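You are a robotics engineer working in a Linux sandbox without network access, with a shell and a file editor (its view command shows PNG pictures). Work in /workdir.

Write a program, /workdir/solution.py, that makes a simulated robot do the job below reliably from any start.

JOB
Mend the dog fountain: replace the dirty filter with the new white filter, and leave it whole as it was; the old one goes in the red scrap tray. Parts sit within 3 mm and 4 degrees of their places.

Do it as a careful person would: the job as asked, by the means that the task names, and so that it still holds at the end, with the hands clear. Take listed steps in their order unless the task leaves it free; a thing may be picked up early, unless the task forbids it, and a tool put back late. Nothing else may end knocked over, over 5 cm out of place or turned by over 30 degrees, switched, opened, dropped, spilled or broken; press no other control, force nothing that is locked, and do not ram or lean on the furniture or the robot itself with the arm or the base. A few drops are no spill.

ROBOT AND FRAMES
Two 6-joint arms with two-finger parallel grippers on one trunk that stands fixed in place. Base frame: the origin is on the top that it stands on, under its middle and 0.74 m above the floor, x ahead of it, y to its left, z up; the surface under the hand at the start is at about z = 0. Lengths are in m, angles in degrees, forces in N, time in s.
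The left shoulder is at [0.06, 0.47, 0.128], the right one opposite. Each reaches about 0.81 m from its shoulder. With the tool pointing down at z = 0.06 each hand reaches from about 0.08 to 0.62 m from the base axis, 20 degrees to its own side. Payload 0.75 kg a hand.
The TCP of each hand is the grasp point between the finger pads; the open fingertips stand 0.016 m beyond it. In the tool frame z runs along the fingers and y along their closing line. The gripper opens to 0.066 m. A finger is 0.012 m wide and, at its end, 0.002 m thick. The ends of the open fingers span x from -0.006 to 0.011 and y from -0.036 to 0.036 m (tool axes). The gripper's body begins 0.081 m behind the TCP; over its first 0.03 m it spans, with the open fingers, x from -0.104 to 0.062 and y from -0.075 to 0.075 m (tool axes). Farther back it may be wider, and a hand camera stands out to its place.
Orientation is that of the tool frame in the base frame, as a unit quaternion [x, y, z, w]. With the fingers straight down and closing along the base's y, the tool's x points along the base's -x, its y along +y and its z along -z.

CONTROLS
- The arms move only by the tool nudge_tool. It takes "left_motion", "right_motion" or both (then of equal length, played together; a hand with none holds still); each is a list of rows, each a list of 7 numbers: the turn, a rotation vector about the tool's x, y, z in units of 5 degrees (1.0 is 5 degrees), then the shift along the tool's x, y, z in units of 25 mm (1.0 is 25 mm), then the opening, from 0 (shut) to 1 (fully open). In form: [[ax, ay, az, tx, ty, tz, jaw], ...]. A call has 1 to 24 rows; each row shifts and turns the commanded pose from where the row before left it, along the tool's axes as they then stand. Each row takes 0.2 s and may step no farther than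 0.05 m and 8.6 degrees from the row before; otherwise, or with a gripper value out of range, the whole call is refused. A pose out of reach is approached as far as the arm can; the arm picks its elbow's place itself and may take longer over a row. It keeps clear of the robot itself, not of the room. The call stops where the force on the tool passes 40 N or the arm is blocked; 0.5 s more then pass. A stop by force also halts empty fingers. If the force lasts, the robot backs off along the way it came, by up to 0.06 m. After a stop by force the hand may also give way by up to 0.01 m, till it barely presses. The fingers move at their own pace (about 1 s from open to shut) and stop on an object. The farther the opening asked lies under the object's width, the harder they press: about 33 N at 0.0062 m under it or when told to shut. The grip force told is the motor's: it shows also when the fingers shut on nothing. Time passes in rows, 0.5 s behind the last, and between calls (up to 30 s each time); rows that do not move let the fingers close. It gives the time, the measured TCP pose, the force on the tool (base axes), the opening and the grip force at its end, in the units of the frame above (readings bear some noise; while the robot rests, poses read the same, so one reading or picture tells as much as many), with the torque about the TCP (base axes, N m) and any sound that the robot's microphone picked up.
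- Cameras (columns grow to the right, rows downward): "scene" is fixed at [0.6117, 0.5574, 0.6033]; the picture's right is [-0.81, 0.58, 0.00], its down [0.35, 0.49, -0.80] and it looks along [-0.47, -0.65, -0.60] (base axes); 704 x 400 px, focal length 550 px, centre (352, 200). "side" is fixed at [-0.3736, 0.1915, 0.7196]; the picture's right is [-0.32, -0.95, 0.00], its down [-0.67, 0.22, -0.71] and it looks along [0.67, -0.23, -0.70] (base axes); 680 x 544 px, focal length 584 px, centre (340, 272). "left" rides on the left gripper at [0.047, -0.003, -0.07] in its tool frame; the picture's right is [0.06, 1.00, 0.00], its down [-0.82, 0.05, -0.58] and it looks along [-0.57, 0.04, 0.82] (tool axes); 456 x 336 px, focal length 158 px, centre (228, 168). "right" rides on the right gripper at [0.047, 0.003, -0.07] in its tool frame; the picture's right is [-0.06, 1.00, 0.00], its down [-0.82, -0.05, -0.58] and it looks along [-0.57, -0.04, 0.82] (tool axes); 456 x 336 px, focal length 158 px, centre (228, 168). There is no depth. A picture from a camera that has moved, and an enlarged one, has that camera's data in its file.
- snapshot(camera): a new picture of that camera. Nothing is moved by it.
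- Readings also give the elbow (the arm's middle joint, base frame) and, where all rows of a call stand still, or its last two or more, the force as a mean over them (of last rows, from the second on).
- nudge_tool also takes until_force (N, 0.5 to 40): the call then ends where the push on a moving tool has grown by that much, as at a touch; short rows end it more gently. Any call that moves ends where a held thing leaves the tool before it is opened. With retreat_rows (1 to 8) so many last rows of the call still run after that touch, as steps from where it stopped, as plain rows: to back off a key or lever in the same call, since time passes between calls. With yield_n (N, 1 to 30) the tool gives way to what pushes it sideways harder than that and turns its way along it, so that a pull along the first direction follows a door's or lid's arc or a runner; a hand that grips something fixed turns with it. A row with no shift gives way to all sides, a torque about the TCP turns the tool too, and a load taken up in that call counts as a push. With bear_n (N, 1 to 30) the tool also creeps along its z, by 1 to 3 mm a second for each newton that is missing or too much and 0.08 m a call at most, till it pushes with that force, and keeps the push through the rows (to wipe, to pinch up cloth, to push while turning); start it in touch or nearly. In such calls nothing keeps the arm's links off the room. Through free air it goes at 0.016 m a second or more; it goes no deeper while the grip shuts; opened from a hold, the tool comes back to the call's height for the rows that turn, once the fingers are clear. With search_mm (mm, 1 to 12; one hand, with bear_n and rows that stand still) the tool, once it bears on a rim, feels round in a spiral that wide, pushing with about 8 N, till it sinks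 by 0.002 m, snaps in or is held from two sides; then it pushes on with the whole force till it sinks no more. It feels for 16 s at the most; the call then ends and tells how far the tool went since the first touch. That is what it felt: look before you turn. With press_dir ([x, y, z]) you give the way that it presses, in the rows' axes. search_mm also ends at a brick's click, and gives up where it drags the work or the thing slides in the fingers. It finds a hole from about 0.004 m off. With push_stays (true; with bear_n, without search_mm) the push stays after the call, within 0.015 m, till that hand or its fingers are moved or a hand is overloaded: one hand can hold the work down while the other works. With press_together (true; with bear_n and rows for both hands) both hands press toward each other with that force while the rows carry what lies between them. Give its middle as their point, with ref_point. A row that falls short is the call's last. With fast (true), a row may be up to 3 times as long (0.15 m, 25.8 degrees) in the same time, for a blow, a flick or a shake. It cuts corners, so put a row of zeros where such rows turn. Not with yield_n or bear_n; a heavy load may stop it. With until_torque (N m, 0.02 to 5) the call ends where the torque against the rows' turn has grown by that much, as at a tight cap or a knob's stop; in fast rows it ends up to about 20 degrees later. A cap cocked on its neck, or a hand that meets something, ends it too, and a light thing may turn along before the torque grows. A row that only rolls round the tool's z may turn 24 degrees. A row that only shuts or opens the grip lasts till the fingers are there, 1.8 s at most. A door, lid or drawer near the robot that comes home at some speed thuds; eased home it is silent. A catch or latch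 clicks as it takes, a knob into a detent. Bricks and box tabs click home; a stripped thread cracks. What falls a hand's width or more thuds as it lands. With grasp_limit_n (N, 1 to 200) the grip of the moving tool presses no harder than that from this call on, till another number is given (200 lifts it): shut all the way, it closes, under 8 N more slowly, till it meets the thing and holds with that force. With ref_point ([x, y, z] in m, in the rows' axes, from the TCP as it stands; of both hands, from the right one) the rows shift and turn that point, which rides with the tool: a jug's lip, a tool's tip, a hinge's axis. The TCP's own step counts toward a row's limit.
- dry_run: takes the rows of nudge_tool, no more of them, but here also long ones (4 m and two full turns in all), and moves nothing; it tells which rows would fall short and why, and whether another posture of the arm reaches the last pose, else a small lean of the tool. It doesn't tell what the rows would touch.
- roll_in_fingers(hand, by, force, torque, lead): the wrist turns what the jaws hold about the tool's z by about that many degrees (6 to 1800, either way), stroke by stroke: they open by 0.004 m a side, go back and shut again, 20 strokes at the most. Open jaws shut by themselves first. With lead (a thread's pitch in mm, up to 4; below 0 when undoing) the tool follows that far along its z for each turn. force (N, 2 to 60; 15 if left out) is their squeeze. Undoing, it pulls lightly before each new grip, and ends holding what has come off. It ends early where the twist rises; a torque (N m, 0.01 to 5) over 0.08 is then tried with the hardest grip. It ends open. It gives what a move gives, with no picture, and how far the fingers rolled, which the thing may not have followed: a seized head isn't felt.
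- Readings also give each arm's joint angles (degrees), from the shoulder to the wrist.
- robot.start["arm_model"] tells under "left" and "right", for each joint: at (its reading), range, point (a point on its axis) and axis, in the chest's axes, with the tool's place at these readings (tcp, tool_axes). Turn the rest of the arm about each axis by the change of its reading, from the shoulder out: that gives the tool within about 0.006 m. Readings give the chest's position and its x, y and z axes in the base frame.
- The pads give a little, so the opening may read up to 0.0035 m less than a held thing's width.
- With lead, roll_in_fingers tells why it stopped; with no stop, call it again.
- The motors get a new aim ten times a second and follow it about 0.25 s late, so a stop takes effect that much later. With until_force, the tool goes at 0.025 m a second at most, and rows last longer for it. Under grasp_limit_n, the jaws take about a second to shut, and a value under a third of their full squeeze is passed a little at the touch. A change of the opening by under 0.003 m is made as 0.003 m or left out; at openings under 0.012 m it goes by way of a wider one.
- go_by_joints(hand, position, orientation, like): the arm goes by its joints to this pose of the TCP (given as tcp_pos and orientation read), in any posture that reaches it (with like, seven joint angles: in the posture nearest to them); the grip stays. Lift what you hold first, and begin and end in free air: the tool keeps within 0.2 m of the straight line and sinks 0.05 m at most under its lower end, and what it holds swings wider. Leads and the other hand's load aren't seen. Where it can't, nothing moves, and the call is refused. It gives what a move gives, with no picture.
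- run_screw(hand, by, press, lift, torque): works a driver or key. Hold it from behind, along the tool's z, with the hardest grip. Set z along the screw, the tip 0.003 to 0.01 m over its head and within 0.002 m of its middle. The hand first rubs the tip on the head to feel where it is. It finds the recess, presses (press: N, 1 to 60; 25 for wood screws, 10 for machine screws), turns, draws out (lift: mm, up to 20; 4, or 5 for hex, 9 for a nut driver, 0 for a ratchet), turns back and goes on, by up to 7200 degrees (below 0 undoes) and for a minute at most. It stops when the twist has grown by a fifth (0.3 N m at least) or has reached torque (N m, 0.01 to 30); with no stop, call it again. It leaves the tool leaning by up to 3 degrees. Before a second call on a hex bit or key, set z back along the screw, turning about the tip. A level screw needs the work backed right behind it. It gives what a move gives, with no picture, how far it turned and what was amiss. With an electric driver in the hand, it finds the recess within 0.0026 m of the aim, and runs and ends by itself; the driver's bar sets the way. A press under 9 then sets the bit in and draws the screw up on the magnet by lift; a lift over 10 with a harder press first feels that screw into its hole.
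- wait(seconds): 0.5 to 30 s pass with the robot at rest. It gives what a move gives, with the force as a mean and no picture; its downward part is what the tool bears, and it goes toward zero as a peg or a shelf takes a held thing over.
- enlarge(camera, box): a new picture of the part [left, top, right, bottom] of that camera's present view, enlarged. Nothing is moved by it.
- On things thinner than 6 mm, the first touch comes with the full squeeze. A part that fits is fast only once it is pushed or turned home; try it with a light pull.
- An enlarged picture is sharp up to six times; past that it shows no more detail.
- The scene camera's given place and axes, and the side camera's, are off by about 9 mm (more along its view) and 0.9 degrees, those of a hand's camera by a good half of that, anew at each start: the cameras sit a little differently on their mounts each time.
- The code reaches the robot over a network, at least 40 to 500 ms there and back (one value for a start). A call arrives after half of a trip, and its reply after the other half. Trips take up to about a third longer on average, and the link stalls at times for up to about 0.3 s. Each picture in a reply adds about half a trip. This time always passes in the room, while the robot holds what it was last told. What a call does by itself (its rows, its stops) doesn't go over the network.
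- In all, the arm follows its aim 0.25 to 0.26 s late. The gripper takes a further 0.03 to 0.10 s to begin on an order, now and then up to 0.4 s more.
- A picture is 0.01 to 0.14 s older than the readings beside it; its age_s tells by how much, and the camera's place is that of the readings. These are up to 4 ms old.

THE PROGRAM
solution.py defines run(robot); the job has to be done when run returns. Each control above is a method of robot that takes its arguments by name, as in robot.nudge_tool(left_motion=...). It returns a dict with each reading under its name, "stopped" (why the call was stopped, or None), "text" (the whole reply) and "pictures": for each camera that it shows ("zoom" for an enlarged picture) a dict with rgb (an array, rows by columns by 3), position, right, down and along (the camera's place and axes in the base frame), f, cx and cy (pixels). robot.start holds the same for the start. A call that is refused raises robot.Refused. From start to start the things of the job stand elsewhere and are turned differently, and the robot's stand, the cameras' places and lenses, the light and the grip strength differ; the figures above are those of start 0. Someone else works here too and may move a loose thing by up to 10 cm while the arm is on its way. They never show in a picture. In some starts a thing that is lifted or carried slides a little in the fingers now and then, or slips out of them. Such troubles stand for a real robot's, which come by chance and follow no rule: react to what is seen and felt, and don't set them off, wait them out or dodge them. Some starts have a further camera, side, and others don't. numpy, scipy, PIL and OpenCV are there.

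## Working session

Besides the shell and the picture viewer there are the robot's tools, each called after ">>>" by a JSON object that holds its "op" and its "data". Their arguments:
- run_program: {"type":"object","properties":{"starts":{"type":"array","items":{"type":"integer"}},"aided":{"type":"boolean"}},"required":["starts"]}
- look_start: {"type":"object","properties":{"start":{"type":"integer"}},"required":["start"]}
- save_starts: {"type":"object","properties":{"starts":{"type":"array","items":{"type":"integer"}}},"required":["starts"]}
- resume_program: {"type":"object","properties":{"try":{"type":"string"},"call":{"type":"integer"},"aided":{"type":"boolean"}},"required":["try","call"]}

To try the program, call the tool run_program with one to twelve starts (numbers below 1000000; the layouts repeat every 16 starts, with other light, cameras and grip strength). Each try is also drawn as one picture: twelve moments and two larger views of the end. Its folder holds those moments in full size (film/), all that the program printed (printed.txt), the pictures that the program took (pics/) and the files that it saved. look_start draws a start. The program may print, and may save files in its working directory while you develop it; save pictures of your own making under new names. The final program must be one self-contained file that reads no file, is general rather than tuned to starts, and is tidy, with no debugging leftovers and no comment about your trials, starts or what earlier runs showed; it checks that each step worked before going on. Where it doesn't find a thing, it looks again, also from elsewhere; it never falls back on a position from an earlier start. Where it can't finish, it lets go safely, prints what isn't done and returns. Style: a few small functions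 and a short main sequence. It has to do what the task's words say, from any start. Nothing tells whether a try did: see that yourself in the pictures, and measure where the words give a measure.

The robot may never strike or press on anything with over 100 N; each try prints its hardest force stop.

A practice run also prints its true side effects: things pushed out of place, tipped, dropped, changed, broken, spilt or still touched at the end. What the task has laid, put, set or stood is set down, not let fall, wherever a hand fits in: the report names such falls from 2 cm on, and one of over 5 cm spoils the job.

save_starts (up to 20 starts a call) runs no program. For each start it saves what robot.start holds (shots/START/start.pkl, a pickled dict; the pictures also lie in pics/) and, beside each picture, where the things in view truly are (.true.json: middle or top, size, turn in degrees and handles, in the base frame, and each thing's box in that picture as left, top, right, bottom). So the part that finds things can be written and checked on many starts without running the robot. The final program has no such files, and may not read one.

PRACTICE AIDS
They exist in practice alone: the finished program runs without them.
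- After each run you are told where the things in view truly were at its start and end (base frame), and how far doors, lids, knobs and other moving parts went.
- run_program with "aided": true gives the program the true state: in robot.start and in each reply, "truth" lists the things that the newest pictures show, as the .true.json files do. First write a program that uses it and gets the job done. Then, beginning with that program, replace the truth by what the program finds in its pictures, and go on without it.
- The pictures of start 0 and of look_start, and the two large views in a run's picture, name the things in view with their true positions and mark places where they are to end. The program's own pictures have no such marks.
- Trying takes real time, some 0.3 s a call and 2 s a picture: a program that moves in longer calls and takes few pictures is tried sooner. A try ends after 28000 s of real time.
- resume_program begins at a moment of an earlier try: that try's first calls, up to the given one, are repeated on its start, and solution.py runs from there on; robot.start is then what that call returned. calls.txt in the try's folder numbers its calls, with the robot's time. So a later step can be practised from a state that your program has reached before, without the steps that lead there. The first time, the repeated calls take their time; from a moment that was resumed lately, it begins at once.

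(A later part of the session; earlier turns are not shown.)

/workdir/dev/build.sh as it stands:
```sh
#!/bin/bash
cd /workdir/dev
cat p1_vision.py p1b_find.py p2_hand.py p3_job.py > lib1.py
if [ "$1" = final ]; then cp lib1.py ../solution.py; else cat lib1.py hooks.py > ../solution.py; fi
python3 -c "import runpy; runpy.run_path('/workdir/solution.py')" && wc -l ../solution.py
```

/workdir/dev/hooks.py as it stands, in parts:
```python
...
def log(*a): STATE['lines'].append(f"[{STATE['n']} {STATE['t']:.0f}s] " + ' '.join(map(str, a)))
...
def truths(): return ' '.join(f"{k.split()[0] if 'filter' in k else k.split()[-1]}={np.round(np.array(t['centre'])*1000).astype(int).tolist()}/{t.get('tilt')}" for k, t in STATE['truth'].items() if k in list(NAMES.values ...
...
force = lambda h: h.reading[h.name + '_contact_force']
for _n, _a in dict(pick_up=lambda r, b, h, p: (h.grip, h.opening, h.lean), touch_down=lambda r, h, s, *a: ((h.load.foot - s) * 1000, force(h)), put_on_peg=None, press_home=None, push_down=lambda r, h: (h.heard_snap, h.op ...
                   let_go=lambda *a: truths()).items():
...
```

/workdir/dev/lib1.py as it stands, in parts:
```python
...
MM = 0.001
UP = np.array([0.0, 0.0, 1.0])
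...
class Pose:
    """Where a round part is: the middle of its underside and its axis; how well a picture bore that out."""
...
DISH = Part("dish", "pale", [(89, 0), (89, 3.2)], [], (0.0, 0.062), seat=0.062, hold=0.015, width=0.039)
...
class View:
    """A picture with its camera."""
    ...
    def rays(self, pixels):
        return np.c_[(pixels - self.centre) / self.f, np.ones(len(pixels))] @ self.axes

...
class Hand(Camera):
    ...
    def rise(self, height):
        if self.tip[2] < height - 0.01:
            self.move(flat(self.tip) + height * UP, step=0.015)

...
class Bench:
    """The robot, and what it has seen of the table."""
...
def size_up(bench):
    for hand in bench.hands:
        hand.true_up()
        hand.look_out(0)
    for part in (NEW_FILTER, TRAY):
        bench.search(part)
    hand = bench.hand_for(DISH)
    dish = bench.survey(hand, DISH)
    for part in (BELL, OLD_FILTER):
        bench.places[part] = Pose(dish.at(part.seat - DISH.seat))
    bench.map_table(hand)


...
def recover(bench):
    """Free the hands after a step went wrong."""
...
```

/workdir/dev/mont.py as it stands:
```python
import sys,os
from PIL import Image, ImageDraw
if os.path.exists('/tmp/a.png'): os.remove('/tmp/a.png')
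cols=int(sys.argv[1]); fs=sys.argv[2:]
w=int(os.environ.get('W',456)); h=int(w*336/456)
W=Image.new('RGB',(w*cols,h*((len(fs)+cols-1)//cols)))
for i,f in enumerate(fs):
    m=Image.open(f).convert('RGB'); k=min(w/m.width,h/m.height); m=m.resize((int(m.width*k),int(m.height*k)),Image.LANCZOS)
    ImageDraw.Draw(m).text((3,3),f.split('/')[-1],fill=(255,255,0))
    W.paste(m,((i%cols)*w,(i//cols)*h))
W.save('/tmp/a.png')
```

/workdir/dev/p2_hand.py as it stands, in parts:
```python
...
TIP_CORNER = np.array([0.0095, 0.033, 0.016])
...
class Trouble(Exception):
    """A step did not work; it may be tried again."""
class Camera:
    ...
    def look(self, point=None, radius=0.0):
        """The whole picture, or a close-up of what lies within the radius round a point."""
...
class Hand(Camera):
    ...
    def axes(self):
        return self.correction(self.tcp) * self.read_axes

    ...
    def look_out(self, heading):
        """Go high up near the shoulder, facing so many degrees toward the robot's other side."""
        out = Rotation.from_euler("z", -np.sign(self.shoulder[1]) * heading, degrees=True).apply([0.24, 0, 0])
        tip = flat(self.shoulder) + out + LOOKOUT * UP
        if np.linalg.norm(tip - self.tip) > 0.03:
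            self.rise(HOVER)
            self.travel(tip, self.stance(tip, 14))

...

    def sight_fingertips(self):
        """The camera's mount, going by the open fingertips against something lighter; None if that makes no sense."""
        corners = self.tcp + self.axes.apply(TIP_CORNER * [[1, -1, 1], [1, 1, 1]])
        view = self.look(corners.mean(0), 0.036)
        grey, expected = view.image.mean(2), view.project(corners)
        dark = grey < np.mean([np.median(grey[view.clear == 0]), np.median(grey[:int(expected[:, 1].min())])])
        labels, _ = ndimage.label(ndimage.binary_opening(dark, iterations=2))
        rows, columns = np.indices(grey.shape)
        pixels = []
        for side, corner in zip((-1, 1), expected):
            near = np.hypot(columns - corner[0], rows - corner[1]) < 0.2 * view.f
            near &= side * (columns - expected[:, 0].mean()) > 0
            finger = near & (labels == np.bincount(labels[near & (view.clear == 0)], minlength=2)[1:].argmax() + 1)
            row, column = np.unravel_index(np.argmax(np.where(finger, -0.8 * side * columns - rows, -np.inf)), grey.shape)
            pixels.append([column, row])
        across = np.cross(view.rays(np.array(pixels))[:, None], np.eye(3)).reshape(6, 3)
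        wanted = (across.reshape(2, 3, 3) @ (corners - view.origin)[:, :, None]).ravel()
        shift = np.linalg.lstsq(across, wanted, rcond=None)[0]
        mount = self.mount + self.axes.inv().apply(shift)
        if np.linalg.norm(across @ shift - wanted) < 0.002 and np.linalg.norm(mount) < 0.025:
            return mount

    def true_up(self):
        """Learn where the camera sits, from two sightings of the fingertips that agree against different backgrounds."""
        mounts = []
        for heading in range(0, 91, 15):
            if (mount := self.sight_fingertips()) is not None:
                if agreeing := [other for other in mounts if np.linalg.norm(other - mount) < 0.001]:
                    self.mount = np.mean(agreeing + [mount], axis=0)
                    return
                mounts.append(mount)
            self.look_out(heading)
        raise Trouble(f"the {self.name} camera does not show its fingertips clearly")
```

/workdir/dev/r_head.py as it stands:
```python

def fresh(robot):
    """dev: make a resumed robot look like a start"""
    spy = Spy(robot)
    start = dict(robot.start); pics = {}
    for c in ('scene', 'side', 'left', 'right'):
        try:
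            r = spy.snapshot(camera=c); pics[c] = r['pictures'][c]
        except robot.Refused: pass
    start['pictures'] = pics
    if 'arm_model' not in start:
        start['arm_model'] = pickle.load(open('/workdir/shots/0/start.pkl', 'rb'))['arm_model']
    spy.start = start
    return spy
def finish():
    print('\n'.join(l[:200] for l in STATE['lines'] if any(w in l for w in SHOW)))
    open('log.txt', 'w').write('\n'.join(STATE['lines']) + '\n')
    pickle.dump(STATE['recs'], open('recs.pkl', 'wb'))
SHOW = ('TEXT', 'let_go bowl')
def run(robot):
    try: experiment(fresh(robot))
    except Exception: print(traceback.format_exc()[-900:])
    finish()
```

>>> {"op": "run_program", "data": {"starts": [35,26,33,39,41,43,27], "aided": true}}

```text
start 35: the program ran to its end; ended at 30 s after 24 calls; force stops 0; side effects: none; picture: runs/049_start35/film.png
truly, at the start (base frame, m): dog fountain bowl middle [0.218, -0.053, 0.039], turned 64.0 degrees; white filter middle [0.137, 0.161, 0.018], turned 113.0 degrees; fountain drinking dish middle [0.218, -0.053, 0.075], turned 64.0 degrees; fountain spout middle [0.218, -0.053, 0.095], turned 64.0 degrees; fountain bell middle [0.218, -0.053, 0.13], turned 64.0 degrees; scrap tray top [0.013, 0.205, 0.004], turned 84.0 degrees; filter board middle [0.156, 0.194, 0.004], turned 96.0 degrees; red scrap tray middle [0.013, 0.205, 0.013], turned 84.0 degrees
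truly, at the end (base frame, m): dog fountain bowl middle [0.218, -0.053, 0.039], turned 64.0 degrees; white filter middle [0.137, 0.161, 0.018], turned 113.0 degrees; fountain drinking dish middle [0.218, -0.053, 0.075], turned 64.0 degrees; fountain spout middle [0.218, -0.053, 0.095], turned 64.0 degrees; fountain bell middle [0.218, -0.053, 0.13], turned 64.0 degrees; scrap tray top [0.013, 0.205, 0.004], turned 84.0 degrees; orange t-shirt middle [0.38, -0.561, 0.011], its own corners (two of the hem, then the upper outer ends) [[0.26, -0.585, 0.013], [0.262, -0.52, 0.009], [0.348, -0.491, 0.009], [0.347, -0.634, 0.011]], the middle of its top edge [0.255, -0.564, 0.008], 27% lying open

start 26: the program ran to its end; ended at 26 s after 24 calls; force stops 0; side effects: none; picture: runs/049_start26/film.png
truly, at the start (base frame, m): dog fountain bowl middle [0.184, -0.079, 0.039], turned 77.0 degrees; white filter middle [0.222, 0.131, 0.015], turned -171.0 degrees; fountain drinking dish middle [0.184, -0.079, 0.075], turned 77.0 degrees; fountain bell middle [0.184, -0.079, 0.13], turned 77.0 degrees; scrap tray top [0.014, 0.206, 0.004], turned 85.0 degrees; filter board middle [0.155, 0.19, 0.004], turned 90.0 degrees; red scrap tray middle [0.014, 0.206, 0.013], turned 85.0 degrees
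truly, at the end (base frame, m): dog fountain bowl middle [0.184, -0.079, 0.039], turned 77.0 degrees; white filter middle [0.222, 0.131, 0.015], turned -171.0 degrees; fountain drinking dish middle [0.184, -0.079, 0.075], turned 77.0 degrees; fountain spout middle [0.184, -0.079, 0.095], turned 77.0 degrees; fountain bell middle [0.184, -0.079, 0.13], turned 77.0 degrees; scrap tray top [0.014, 0.206, 0.004], turned 85.0 degrees; orange t-shirt middle [0.38, -0.561, 0.011], its own corners (two of the hem, then the upper outer ends) [[0.26, -0.585, 0.013], [0.262, -0.52, 0.009], [0.348, -0.491, 0.009], [0.347, -0.634, 0.011]], the middle of its top edge [0.255, -0.564, 0.008], 27% lying open

start 33: the program ran to its end; ended at 39 s after 24 calls; force stops 0; side effects: none; picture: runs/049_start33/film.png
truly, at the start (base frame, m): dog fountain bowl middle [0.175, -0.066, 0.039], turned 90.0 degrees; white filter middle [0.179, 0.208, 0.018], turned 152.0 degrees; fountain drinking dish middle [0.175, -0.066, 0.075], turned 90.0 degrees; fountain spout middle [0.175, -0.066, 0.095], turned 90.0 degrees; fountain bell middle [0.175, -0.066, 0.13], turned 90.0 degrees; scrap tray top [0.01, 0.187, 0.004], turned 87.0 degrees; filter board middle [0.159, 0.185, 0.004], turned 69.0 degrees; red scrap tray middle [0.01, 0.187, 0.013], turned 87.0 degrees
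truly, at the end (base frame, m): dog fountain bowl middle [0.175, -0.066, 0.039], turned 90.0 degrees; white filter middle [0.179, 0.208, 0.018], turned 152.0 degrees; fountain drinking dish middle [0.175, -0.066, 0.075], turned 90.0 degrees; fountain spout middle [0.175, -0.066, 0.095], turned 90.0 degrees; fountain bell middle [0.175, -0.066, 0.13], turned 90.0 degrees; scrap tray top [0.01, 0.187, 0.004], turned 87.0 degrees; orange t-shirt middle [0.38, -0.561, 0.011], its own corners (two of the hem, then the upper outer ends) [[0.26, -0.585, 0.013], [0.262, -0.52, 0.009], [0.348, -0.491, 0.009], [0.347, -0.634, 0.011]], the middle of its top edge [0.255, -0.564, 0.008], 27% lying open

start 39: the program ran to its end; ended at 26 s after 24 calls; force stops 0; side effects: none; picture: runs/049_start39/film.png
truly, at the start (base frame, m): dog fountain bowl middle [0.172, -0.044, 0.039], turned 96.0 degrees; white filter middle [0.179, 0.227, 0.017], turned 50.0 degrees; fountain drinking dish middle [0.172, -0.044, 0.075], turned 96.0 degrees; fountain spout middle [0.172, -0.044, 0.095], turned 96.0 degrees; fountain bell middle [0.172, -0.044, 0.13], turned 96.0 degrees; scrap tray top [0.014, 0.18, 0.004], turned 92.0 degrees; filter board middle [0.153, 0.164, 0.004], turned 94.0 degrees; red scrap tray middle [0.014, 0.18, 0.013], turned 92.0 degrees
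truly, at the end (base frame, m): dog fountain bowl middle [0.172, -0.044, 0.039], turned 96.0 degrees; white filter middle [0.179, 0.227, 0.017], turned 50.0 degrees; fountain drinking dish middle [0.172, -0.044, 0.075], turned 96.0 degrees; fountain spout middle [0.172, -0.044, 0.095], turned 96.0 degrees; fountain bell middle [0.172, -0.044, 0.13], turned 96.0 degrees; scrap tray top [0.014, 0.18, 0.004], turned 92.0 degrees; orange t-shirt middle [0.38, -0.561, 0.011], its own corners (two of the hem, then the upper outer ends) [[0.26, -0.585, 0.013], [0.262, -0.52, 0.009], [0.348, -0.491, 0.009], [0.347, -0.634, 0.011]], the middle of its top edge [0.255, -0.564, 0.008], 27% lying open

start 41: the program ran to its end; ended at 28 s after 24 calls; force stops 0; side effects: none; picture: runs/049_start41/film.png
truly, at the start (base frame, m): dog fountain bowl middle [0.213, -0.129, 0.039], turned 61.0 degrees; white filter middle [0.19, 0.147, 0.018], turned -82.0 degrees; fountain drinking dish middle [0.213, -0.129, 0.075], turned 61.0 degrees; fountain spout middle [0.213, -0.129, 0.095], turned 61.0 degrees; fountain bell middle [0.213, -0.129, 0.13], turned 61.0 degrees; scrap tray top [0.014, 0.206, 0.004], turned 84.0 degrees; filter board middle [0.153, 0.171, 0.004], turned 88.0 degrees; orange t-shirt middle [0.38, -0.561, 0.011], its own corners (two of the hem, then the upper outer ends) [[0.26, -0.585, 0.013], [0.262, -0.52, 0.009], [0.348, -0.491, 0.009], [0.347, -0.634, 0.011]], the middle of its top edge [0.255, -0.564, 0.008], 27% lying open; red scrap tray middle [0.014, 0.206, 0.013], turned 84.0 degrees
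truly, at the end (base frame, m): dog fountain bowl middle [0.213, -0.129, 0.039], turned 61.0 degrees; white filter middle [0.19, 0.147, 0.018], turned -82.0 degrees; fountain drinking dish middle [0.213, -0.129, 0.075], turned 61.0 degrees; fountain spout middle [0.213, -0.129, 0.095], turned 61.0 degrees; fountain bell middle [0.213, -0.129, 0.13], turned 61.0 degrees; scrap tray top [0.014, 0.206, 0.004], turned 84.0 degrees; orange t-shirt middle [0.38, -0.561, 0.011], its own corners (two of the hem, then the upper outer ends) [[0.26, -0.585, 0.013], [0.262, -0.52, 0.009], [0.348, -0.491, 0.009], [0.347, -0.634, 0.011]], the middle of its top edge [0.255, -0.564, 0.008], 27% lying open

start 43: the program ran to its end; ended at 30 s after 24 calls; force stops 0; side effects: none; picture: runs/049_start43/film.png
truly, at the start (base frame, m): dog fountain bowl middle [0.14, -0.114, 0.039], turned -61.0 degrees; white filter middle [0.239, -0.261, 0.017], turned -147.0 degrees; fountain drinking dish middle [0.14, -0.114, 0.075], turned -61.0 degrees; fountain spout middle [0.14, -0.114, 0.095], turned -61.0 degrees; fountain bell middle [0.14, -0.114, 0.13], turned -61.0 degrees; scrap tray top [0.418, -0.129, 0.004], turned -31.0 degrees; filter board middle [0.308, -0.244, 0.004], turned -45.0 degrees; dog fountain leaflet middle [0.276, 0.164, 0.133], turned -45.0 degrees
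truly, at the end (base frame, m): dog fountain bowl middle [0.14, -0.114, 0.039], turned -61.0 degrees; white filter middle [0.239, -0.261, 0.017], turned -147.0 degrees; fountain drinking dish middle [0.14, -0.114, 0.075], turned -61.0 degrees; fountain spout middle [0.14, -0.114, 0.095], turned -61.0 degrees; fountain bell middle [0.14, -0.114, 0.13], turned -61.0 degrees; scrap tray top [0.418, -0.129, 0.004], turned -31.0 degrees; filter board middle [0.308, -0.244, 0.004], turned -45.0 degrees; dog fountain leaflet middle [0.276, 0.164, 0.133], turned -45.0 degrees

start 27: the program ran to its end; ended at 26 s after 24 calls; force stops 0; side effects: none; picture: runs/049_start27/film.png
truly, at the start (base frame, m): dog fountain bowl middle [0.14, -0.114, 0.039], turned -61.0 degrees; white filter middle [0.239, -0.261, 0.017], turned -147.0 degrees; fountain drinking dish middle [0.14, -0.114, 0.075], turned -61.0 degrees; fountain spout middle [0.14, -0.114, 0.095], turned -61.0 degrees; fountain bell middle [0.14, -0.114, 0.13], turned -61.0 degrees; scrap tray top [0.418, -0.129, 0.004], turned -31.0 degrees; filter board middle [0.308, -0.244, 0.004], turned -45.0 degrees; dog fountain leaflet middle [0.276, 0.164, 0.133], turned -45.0 degrees
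truly, at the end (base frame, m): dog fountain bowl middle [0.14, -0.114, 0.039], turned -61.0 degrees; white filter middle [0.239, -0.261, 0.017], turned -147.0 degrees; fountain drinking dish middle [0.14, -0.114, 0.075], turned -61.0 degrees; fountain spout middle [0.14, -0.114, 0.095], turned -61.0 degrees; fountain bell middle [0.14, -0.114, 0.13], turned -61.0 degrees; scrap tray top [0.418, -0.129, 0.004], turned -31.0 degrees; filter board middle [0.308, -0.244, 0.004], turned -45.0 degrees; dog fountain leaflet middle [0.276, 0.164, 0.133], turned -45.0 degrees
```

```bash
cd /workdir; for r in runs/049_*; do echo $r; paste <(head -6 $r/log.txt) <(tail -6 $r/log.txt); done; W=330 python3 dev/mont.py 4 $(ls runs/048_start34/pics/*zoom.png | head -12)
```

```text
runs/049_start26
left None [  9.6  -5.9 -10.4]	right None [-2.9  2.   0.7]
left 0 [ 6.7 -6.8 -7.1]	right 0 [-3.   1.9  1. ]
left 15 [ 11.1  -4.9 -14.1]	right 15 [-3.2  1.8  1.3]
left 30 [ 11.6  -4.7 -14.9]	right 30 [-3.2  1.8  1.3]
left 60 [  9.7  -5.9 -10.3]	right 60 [-3.   1.9  1. ]
left 90 None	right 90 None
runs/049_start27
left None [-3.2  0.5  5. ]	right None [0.1 1.1 3.7]
left 0 [-3.2  0.5  5. ]	right 0 [0.1 1.1 3.6]
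left 15 [-3.2  0.5  5. ]	right 15 [-0.1  1.2  3.9]
left 30 [-3.   0.6  4.7]	right 30 None
left 60 [  0.3  -1.  -17.7]	right 60 None
left 90 None	right 90 [0.1 1.1 3.6]
runs/049_start33
left None [ 0.8 -1.4  1.4]	right None [ 9.2 -5.2 -8.9]
left 0 [ 0.7 -1.2  1.3]	right 0 [ 9.  -5.1 -8.5]
left 15 [ 1.2 -0.7 -0.1]	right 15 [ 8.8 -5.2 -8.1]
left 30 [ 0.8 -1.4  1.4]	right 30 [ 9.1 -5.3 -9. ]
left 60 None	right 60 [ 9.1 -5.3 -9. ]
left 90 [ 6.4 -6.1 -8.5]	right 90 [ 9.2 -5.2 -8.9]
runs/049_start35
left None [-2.7  1.8  0.4]	right None [-9.5  3.6 12.3]
left 0 [-2.7  2.   0.4]	right 0 [-9.4  3.7 12.1]
left 15 [-2.7  1.8  0.4]	right 15 [-9.5  3.6 12.3]
left 30 [-2.7  1.8  0.4]	right 30 [-7.7  2.5  9.6]
left 60 None	right 60 [-9.5  3.6 12.3]
left 90 None	right 90 None
runs/049_start39
left None [ 5.2  4.1 -3.2]	right None [-2.   0.8  3.7]
left 0 [ 5.9  3.6 -5.4]	right 0 [ 1.3  0.8 -2.1]
left 15 [ 4.6  4.3 -2.6]	right 15 [-2.2  0.2  1.8]
left 30 [ 5.2  4.1 -3.2]	right 30 [-1.7  0.8  3.2]
left 60 None	right 60 [-2.   0.8  3.7]
left 90 None	right 90 None
runs/049_start41
left None [ 1.6  4.5 -8.6]	right None [-2.4 -0.6  6.3]
left 0 [ 1.2  4.5 -7.9]	right 0 [-2.  -0.6  6.2]
left 15 [ 1.8  4.7 -8.9]	right 15 [-1.8 -0.5  6. ]
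left 30 [ 1.8  4.7 -8.9]	right 30 [-1.9 -0.7  6. ]
left 60 [ 1.6  4.5 -8.6]	right 60 [-1.9 -0.6  6.3]
left 90 None	right 90 None
runs/049_start43
left None [ 0.6 -1.   5.7]	right None [ 4.3 -1.3 -2.7]
left 0 [ 0.6 -1.   5.7]	right 0 [ 4.9 -1.5 -3.3]
left 15 [ 0.5 -0.9  6. ]	right 15 None
left 30 [ 0.5 -0.9  6. ]	right 30 None
left 60 None	right 60 None
left 90 [ 0.6 -0.8  5.7]	right 90 None
```

View /tmp/a.png

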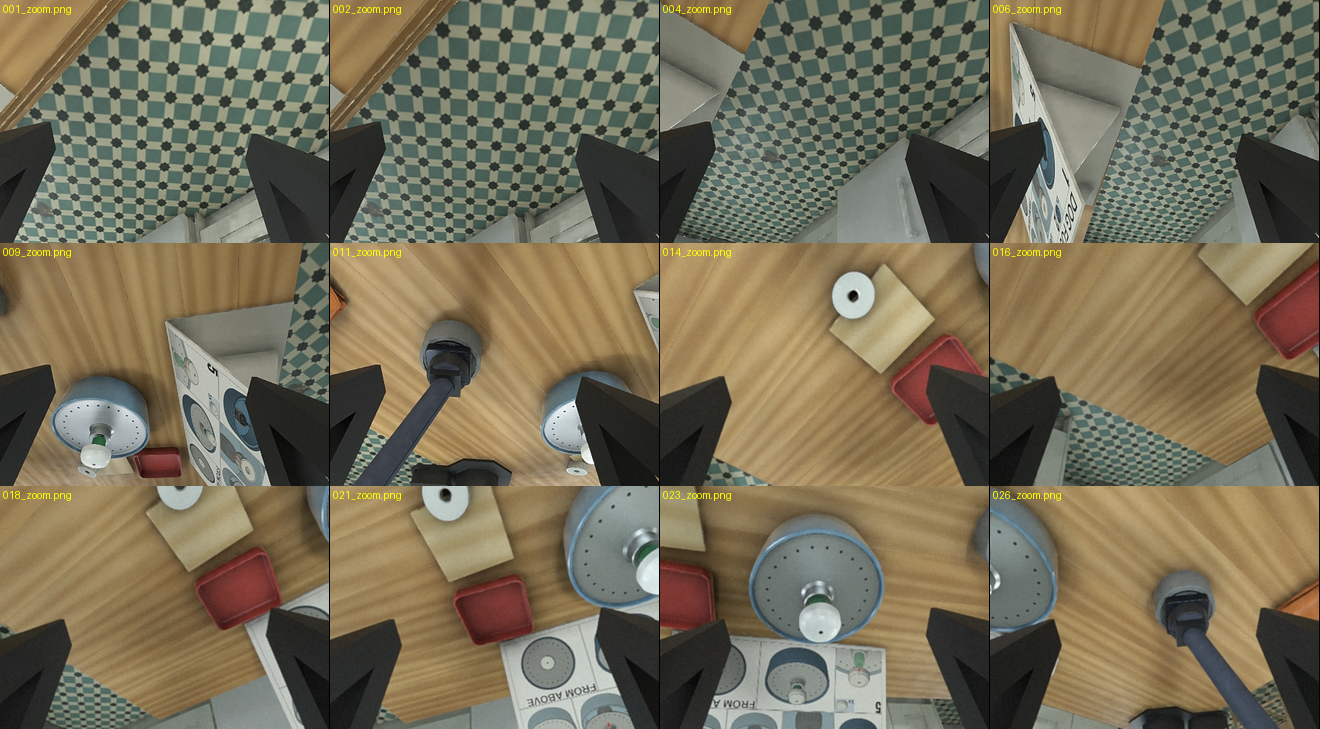

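```bash
cd /workdir/dev; cat > cal.py <<'E'
import glob, json, itertools, pickle, sys
from PIL import Image
exec(open('lib1.py').read())
np.set_printoptions(precision=1, suppress=True, linewidth=200)
def load(p):
    d=json.load(open(p[:-4]+'.json')); d['rgb']=np.array(Image.open(p).convert('RGB')); return d
sets={}
for r in sorted(glob.glob('../runs/048_*')+glob.glob('../runs/049_*')):
    ps=sorted(glob.glob(r+'/pics/*zoom.png'))
    print(r,len(ps), {(load(p)['f'],load(p)['cx'],load(p)['cy']) for p in ps})
    for name,sub in (('left',ps[:6]),('right',ps[6:])):
        sets[r[-2:],name]=[load(p) for p in sub]
pickle.dump(sets,open('/tmp/sets.pkl','wb'))
tiles=[]
for k,v in sets.items():
    m=np.max([p['rgb'].mean(2) for p in v[:4]],axis=0)[100:280]
    tiles.append(np.uint8(np.clip(m*1.6,0,255)))
Image.fromarray(np.vstack([np.hstack(tiles[i:i+4]) for i in range(0,16,4)])).save('/tmp/a.png')
E
python3 cal.py
```

```text
../runs/048_start34 12 {(377.0, 234.0, 247.8), (373.8, 229.2, 243.6)}
../runs/049_start26 12 {(361.6, 229.1, 242.3), (377.0, 235.1, 245.4)}
../runs/049_start27 12 {(371.7, 226.8, 242.0), (377.0, 231.6, 245.4)}
../runs/049_start33 12 {(371.7, 226.8, 242.0), (368.0, 235.0, 245.9)}
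../runs/049_start35 12 {(371.7, 226.8, 242.0), (377.0, 234.0, 245.4)}
../runs/049_start39 12 {(371.7, 225.7, 244.4), (377.0, 231.6, 245.4)}
../runs/049_start41 12 {(371.7, 230.3, 244.4), (375.7, 235.1, 247.6)}
../runs/049_start43 12 {(371.7, 225.7, 244.4), (379.7, 230.4, 244.8)}
```

View /tmp/a.png

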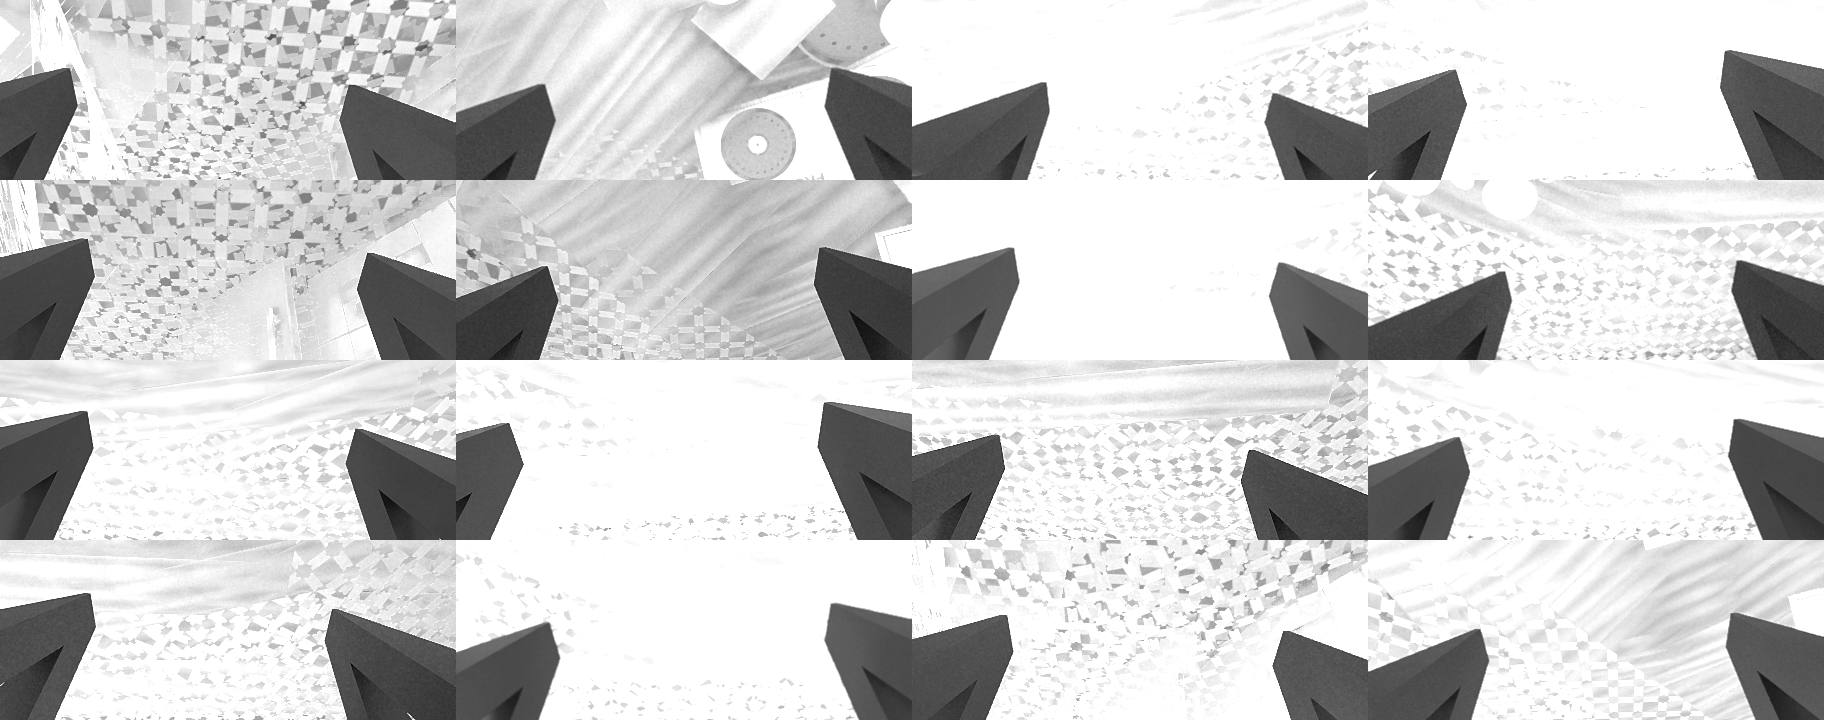

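```bash
cd /workdir/dev
python3 - <<'E'
s=open('p2_hand.py').read()
old=s[s.index('    def sight_fingertips(self)'):]
new='''    def true_up(self):
        """Learn where the camera sits from the open fingertips, which alone stay dark against every background."""
        self.mount, greys = np.zeros(3), []
        for heading in (45, 30, 15, 0):
            self.look_out(heading)
            corners = self.tcp + self.axes.apply(TIP_CORNER * [[1, -1, 1], [1, 1, 1]])
            view = self.look(corners.mean(0), 0.04)
            greys.append(view.image.mean(2))
        across = np.cross(view.rays(finger_corners(np.max(greys, axis=0)))[:, None], np.eye(3)).reshape(6, 3)
        wanted = (across.reshape(2, 3, 3) @ (corners - view.origin)[:, :, None]).ravel()
        shift = np.linalg.lstsq(across, wanted, rcond=None)[0]
        if np.linalg.norm(across @ shift - wanted) > 0.0025 or np.linalg.norm(shift) > 0.035:
            raise Trouble(f"the {self.name} camera does not show its fingertips clearly")
        self.mount = self.axes.inv().apply(shift)
'''
s=s.replace(old,new)
open('p2_hand.py','w').write(s)
s=open('p3_job.py').read()
s=s.replace('''        hand.true_up()
        hand.look_out(0)
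''','''        hand.true_up()
''')
open('p3_job.py','w').write(s)
s=open('p1b_find.py').read()
s+='''

def finger_corners(grey):
    """The upper inner corners of the two dark fingers that reach into a picture from its sides."""
    dark = grey < np.percentile(grey, [8, 60]).mean()
    labels, _ = ndimage.label(ndimage.binary_opening(dark, iterations=2))
    rows, columns = np.indices(grey.shape)
    corners = []
    for side in (-1, 1):
        half = side * (columns - columns.mean()) > 0
        finger = labels == np.bincount(labels[half], minlength=2)[1:].argmax() + 1
        row, column = np.unravel_index(np.argmax(np.where(finger, -0.8 * side * columns - rows, -np.inf)), grey.shape)
        corners.append([column, row])
    return np.array(corners)
'''
open('p1b_find.py','w').write(s)
E
./build.sh; cat p1b_find.py
cat > cal2.py <<'E'
import itertools, pickle, json
exec(open('lib1.py').read())
np.set_printoptions(precision=1, suppress=True, linewidth=200)
sets=pickle.load(open('/tmp/sets.pkl','rb'))
for k,v in sets.items():
    greys=[View(p).image.mean(2) for p in v]
    res=[finger_corners(np.max([greys[i] for i in c],axis=0)).ravel() for c in itertools.combinations(range(1,6),3)]
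    full=finger_corners(np.max(greys[1:5],axis=0)).ravel()
    print(k, full, 'spread3', np.abs(np.array(res)-full).max(0), 'single', [np.abs(finger_corners(g).ravel()-full).max() for g in greys])
E
python3 cal2.py | sed 's/np.int64//g'
```

```text
988 ../solution.py


def fit(view, part, guess, reach=0.004, slack=(0.01, 5)):
    """The best of fits from several starts near the guess, or None where the picture does not bear the part out."""
    random, best, start = np.random.default_rng(0), Pose(guess.foot, guess.axis), guess
    for _ in range(24):
        pose = fit_dish(view, start, reach) if part is DISH else fit_edges(view, part, start, guess, reach, slack)
        likely = -0.05 < pose.foot[2] < max(guess.foot[2], *part.levels) + 0.05 and angle(pose.axis, UP) < part.tilt
        if likely and angle(pose.axis, guess.axis) < 4 * slack[1] and pose.score > best.score:
            best = pose
        if best.score > 0.82:
            break
        middle = best if best.score > 0.3 and random.random() < 0.6 else guess
        start = Pose(middle.foot + random.normal(0, 0.6 * reach, 3), unit(guess.axis + random.normal(0, np.radians(slack[1]) / 2, 3)))
    return best if best.score > 0.55 else None


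# ---------------------------------------------------------------- searching the table

CELL = 0.003
GRID = np.stack(np.meshgrid(np.arange(-0.3, 0.8, CELL), np.arange(-0.8, 0.8, CELL), 0.0, indexing="ij"), -1)[:, :, 0]


def colours(view):
    """Masks of the picture, judged against the wood of the table so that the camera's colour cast drops out."""
    r, g, b = np.moveaxis(view.image, 2, 0)
    tones = np.dstack([r - b, r - g, g])
    wooden = (r - b > 0.3) & (r - g < 0.5 * (r - b)) & (view.clear > 0)
    warm, red, light = np.moveaxis(tones - (np.median(tones[wooden], axis=0) if wooden.any() else 0), 2, 0)
    return {"wood": (abs(warm) < 0.17) & (abs(red) < 0.08) & (light > -0.9), "red": red - 0.5 * warm > 0.22,
            "warm": warm > -0.38, "cool": warm < -0.38, "pale": (warm < -0.38) & (light > -0.35)}


def from_above(view, image, height):
    """The image laid on a level plane, and where the view shows that plane."""
    points = GRID + height * UP
    pixels, rays = view.project(points), points - view.origin
    steep = (view.depth(points) > 0.02) & (rays[..., 2] < -0.35 * np.linalg.norm(rays, axis=2))
    return sample(np.float32(image), pixels), np.float32(steep & (sample(view.clear, pixels) > 0.99))


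def band(inner, outer):
    """A ring-shaped kernel for the grid, and the direction of each of its cells."""
    ticks = np.arange(-int(outer / CELL), int(outer / CELL) + 1) * CELL
    places = ticks[:, None] + 1j * ticks
    kernel = (abs(places) >= inner) & (abs(places) <= outer)
    return kernel / kernel.sum(), np.angle(places)


def coverage(view, mask, height, inner, outer):
    """For each cell of the grid, the share of a ring round it that the mask fills."""
    (laid, seen), (kernel, _) = from_above(view, mask, height), band(inner, outer)
    return cv2.filter2D(laid * seen, -1, kernel) / cv2.filter2D(seen, -1, kernel).clip(0.5)


def roundness(view, height, radius):
    """For each cell of the grid, the share of a circle round it that follows an edge."""
    image, seen = from_above(view, view.image, height)
    slope = sum(k * cv2.Sobel(cv2.GaussianBlur(image, (0, 0), 0.7), cv2.CV_32F, dx, 1 - dx) for k, dx in ((1, 0), (1j, 1)))
    edge = (slope ** 2).sum(2) / ((abs(slope) ** 2).sum(2) + 0.06) * seen
    kernel, direction = band(radius - CELL, radius + CELL)
    return sum(cv2.filter2D(np.float32(part), -1, kernel * wave(2 * direction))
               for part, wave in ((edge.real, np.cos), (edge.imag, np.sin)))


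def candidates(view, part):
    """Poses at which a wide picture may show the part, the likeliest first."""
    mask, found = colours(view)[part.colour], []
    for level in part.levels:
        height = level + 0.8 * part.height
        inside = coverage(view, mask, height, 0, 0.9 * part.radius)
        score = inside - coverage(view, mask, height, 1.2 * part.radius + 0.005, 1.5 * part.radius + 0.015)
        if part is not TRAY:
            score = (0.6 * score.clip(0) + roundness(view, height, part.radius)) * (inside > 0.5)
        for cell in zip(*np.nonzero((score == ndimage.maximum_filter(score, 21)) & (score > 0.45))):
            found.append(Pose(GRID[cell] + level * UP, UP, score[cell]))
    return sorted(found, key=lambda pose: -pose.score)


def finger_corners(grey):
    """The upper inner corners of the two dark fingers that reach into a picture from its sides."""
    dark = grey < np.percentile(grey, [8, 60]).mean()
    labels, _ = ndimage.label(ndimage.binary_opening(dark, iterations=2))
    rows, columns = np.indices(grey.shape)
    corners = []
    for side in (-1, 1):
        half = side * (columns - columns.mean()) > 0
        finger = labels == np.bincount(labels[half], minlength=2)[1:].argmax() + 1
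        row, column = np.unravel_index(np.argmax(np.where(finger, -0.8 * side * columns - rows, -np.inf)), grey.shape)
        corners.append([column, row])
    return np.array(corners)
('34', 'left') [ 67 168 350 185] spread3 [1 0 0 1] single [(1), (1), (6), (1), (1), (124)]
('34', 'right') [ 86 184 377 168] spread3 [1 0 0 1] single [(33), (1), (98), (0), (144), (1)]
('26', 'left') [132 183 362 193] spread3 [0 1 0 1] single [(1), (10), (8), (11), (1), (1)]
('26', 'right') [ 86 170 359 151] spread3 [1 0 1 1] single [(1), (0), (0), (1), (0), (68)]
('27', 'left') [ 85 159 369 173] spread3 [1 1 0 0] single [(0), (0), (0), (1), (33), (1)]
('27', 'right') [ 89 186 365 168] spread3 [1 0 0 0] single [(1), (1), (0), (38), (1), (1)]
('33', 'left') [ 99 168 368 183] spread3 [1 0 0 1] single [(1), (1), (5), (1), (49), (31)]
('33', 'right') [134 192 370 181] spread3 [1 1 0 0] single [(1), (0), (1), (1), (1), (0)]
('35', 'left') [ 85 151 357 169] spread3 [1 0 0 0] single [(0), (1), (1), (0), (73), (30)]
('35', 'right') [ 51 163 370 142] spread3 [0 0 1 0] single [(0), (0), (0), (13), (0), (85)]
('39', 'left') [ 85 175 338 190] spread3 [1 1 0 0] single [(0), (5), (2), (0), (24), (19)]
('39', 'right') [ 89 177 368 159] spread3 [0 0 1 0] single [(0), (11), (7), (1), (0), (54)]
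('41', 'left') [ 87 153 334 169] spread3 [1 0 1 0] single [(1), (1), (1), (1), (1), (38)]
('41', 'right') [ 91 182 377 164] spread3 [0 1 1 1] single [(3), (0), (1), (1), (1), (57)]
('43', 'left') [ 93 175 373 191] spread3 [0 0 1 0] single [(0), (0), (1), (1), (27), (1)]
('43', 'right') [110 189 365 173] spread3 [1 0 1 0] single [(2), (1), (0), (73), (78), (1)]
```

```bash
cd /workdir/dev; cat > x1.py <<'E'
SHOW=('TEXT', 'let_go bowl', '< glide', 'TROUBLE', 'bowl=')
def experiment(robot):
    bench = Bench(robot)
    hand = bench.hands[1]; hand.jaw = 0.0; hand.held = DISH
    hand.mount = np.array([-1.7, -0.3, 7.6]) * MM; hand.droop = Rotation.from_rotvec([4, -1.2, 0], degrees=True)
    hand.grip = Pose(np.array([0.0036, 0, 0.030]), -UP)
    try:
        hand.rise(0.147)
    except Trouble: pass
    recover(bench)
    hand.look(); log(truths())
E
sed -i "s/glide=lambda r, h, f, \*a: ((h.load.foot - f) \* 1000, force(h), truths()/glide=lambda r, h, f, *a: ((h.load.foot - f) * 1000, force(h), h.held and truths()/" hooks.py
cat lib1.py hooks.py r_head.py x1.py > ../solution.py
```

```text
(no output)
```

>>> {"op": "resume_program", "data": {"try": "046_start34", "call": 141, "aided": true}}

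```text
start 34: the program ran to its end; ended at 244 s after 32 calls; force stops 0; side effects: none; picture: runs/050_start34/film.png
truly, at the start (base frame, m): dog fountain bowl middle [0.273, -0.113, 0.039], turned -61.0 degrees; white filter middle [0.334, -0.356, 0.017], turned -50.0 degrees; fountain drinking dish middle [0.273, -0.113, 0.075], turned -61.0 degrees; fountain spout middle [0.273, -0.113, 0.095], turned -61.0 degrees; fountain bell middle [0.273, -0.113, 0.13], turned -61.0 degrees; scrap tray top [0.479, -0.222, 0.004], turned -49.0 degrees; filter board middle [0.378, -0.315, 0.004], turned -45.0 degrees; red scrap tray middle [0.479, -0.222, 0.013], turned -49.0 degrees
truly, at the end (base frame, m): dog fountain bowl middle [0.272, -0.113, 0.039], turned -61.0 degrees; white filter middle [0.274, -0.113, 0.05], turned -18.0 degrees; fountain drinking dish middle [0.041, -0.186, 0.013], turned -19.0 degrees; fountain spout middle [0.041, -0.186, 0.034], turned -18.0 degrees; fountain bell middle [0.517, -0.393, 0.013], turned -111.0 degrees; dirty filter middle [0.476, -0.225, 0.014], turned -89.0 degrees; scrap tray top [0.479, -0.222, 0.004], turned -49.0 degrees; filter board middle [0.378, -0.315, 0.004], turned -45.0 degrees
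[5 210s] bowl=[272, -113, 39]/0 white=[274, -113, 50]/0 dish=[40, -185, 13]/0 spout=[39, -188, 138]/0 bell=[517, -393, 13]/0 tray=[479, -222, 13]/0 dirty=[476, -225, 14]/0
[5 210s] TROUBLE the dish slipped out of the fingers
[5 210s] bowl=[272, -113, 39]/0 white=[274, -113, 50]/0 dish=[40, -185, 13]/0 spout=[39, -188, 138]/0 bell=[517, -393, 13]/0 tray=[479, -222, 13]/0 dirty=[476, -225, 14]/0
[11 219s] < glide (array([0.1, 1. , 4.6]), [0.2, 0.5, 2.3], None)
[29 239s] < glide (array([-0.1, -0.1,  0.7]), [0.1, 1.5, 6.3], None)
[32 244s] bowl=[272, -113, 39]/0 white=[274, -113, 50]/0 dish=[41, -186, 13]/0 spout=[41, -186, 34]/0 bell=[517, -393, 13]/0 tray=[479, -222, 13]/0 dirty=[476, -225, 14]/0
```

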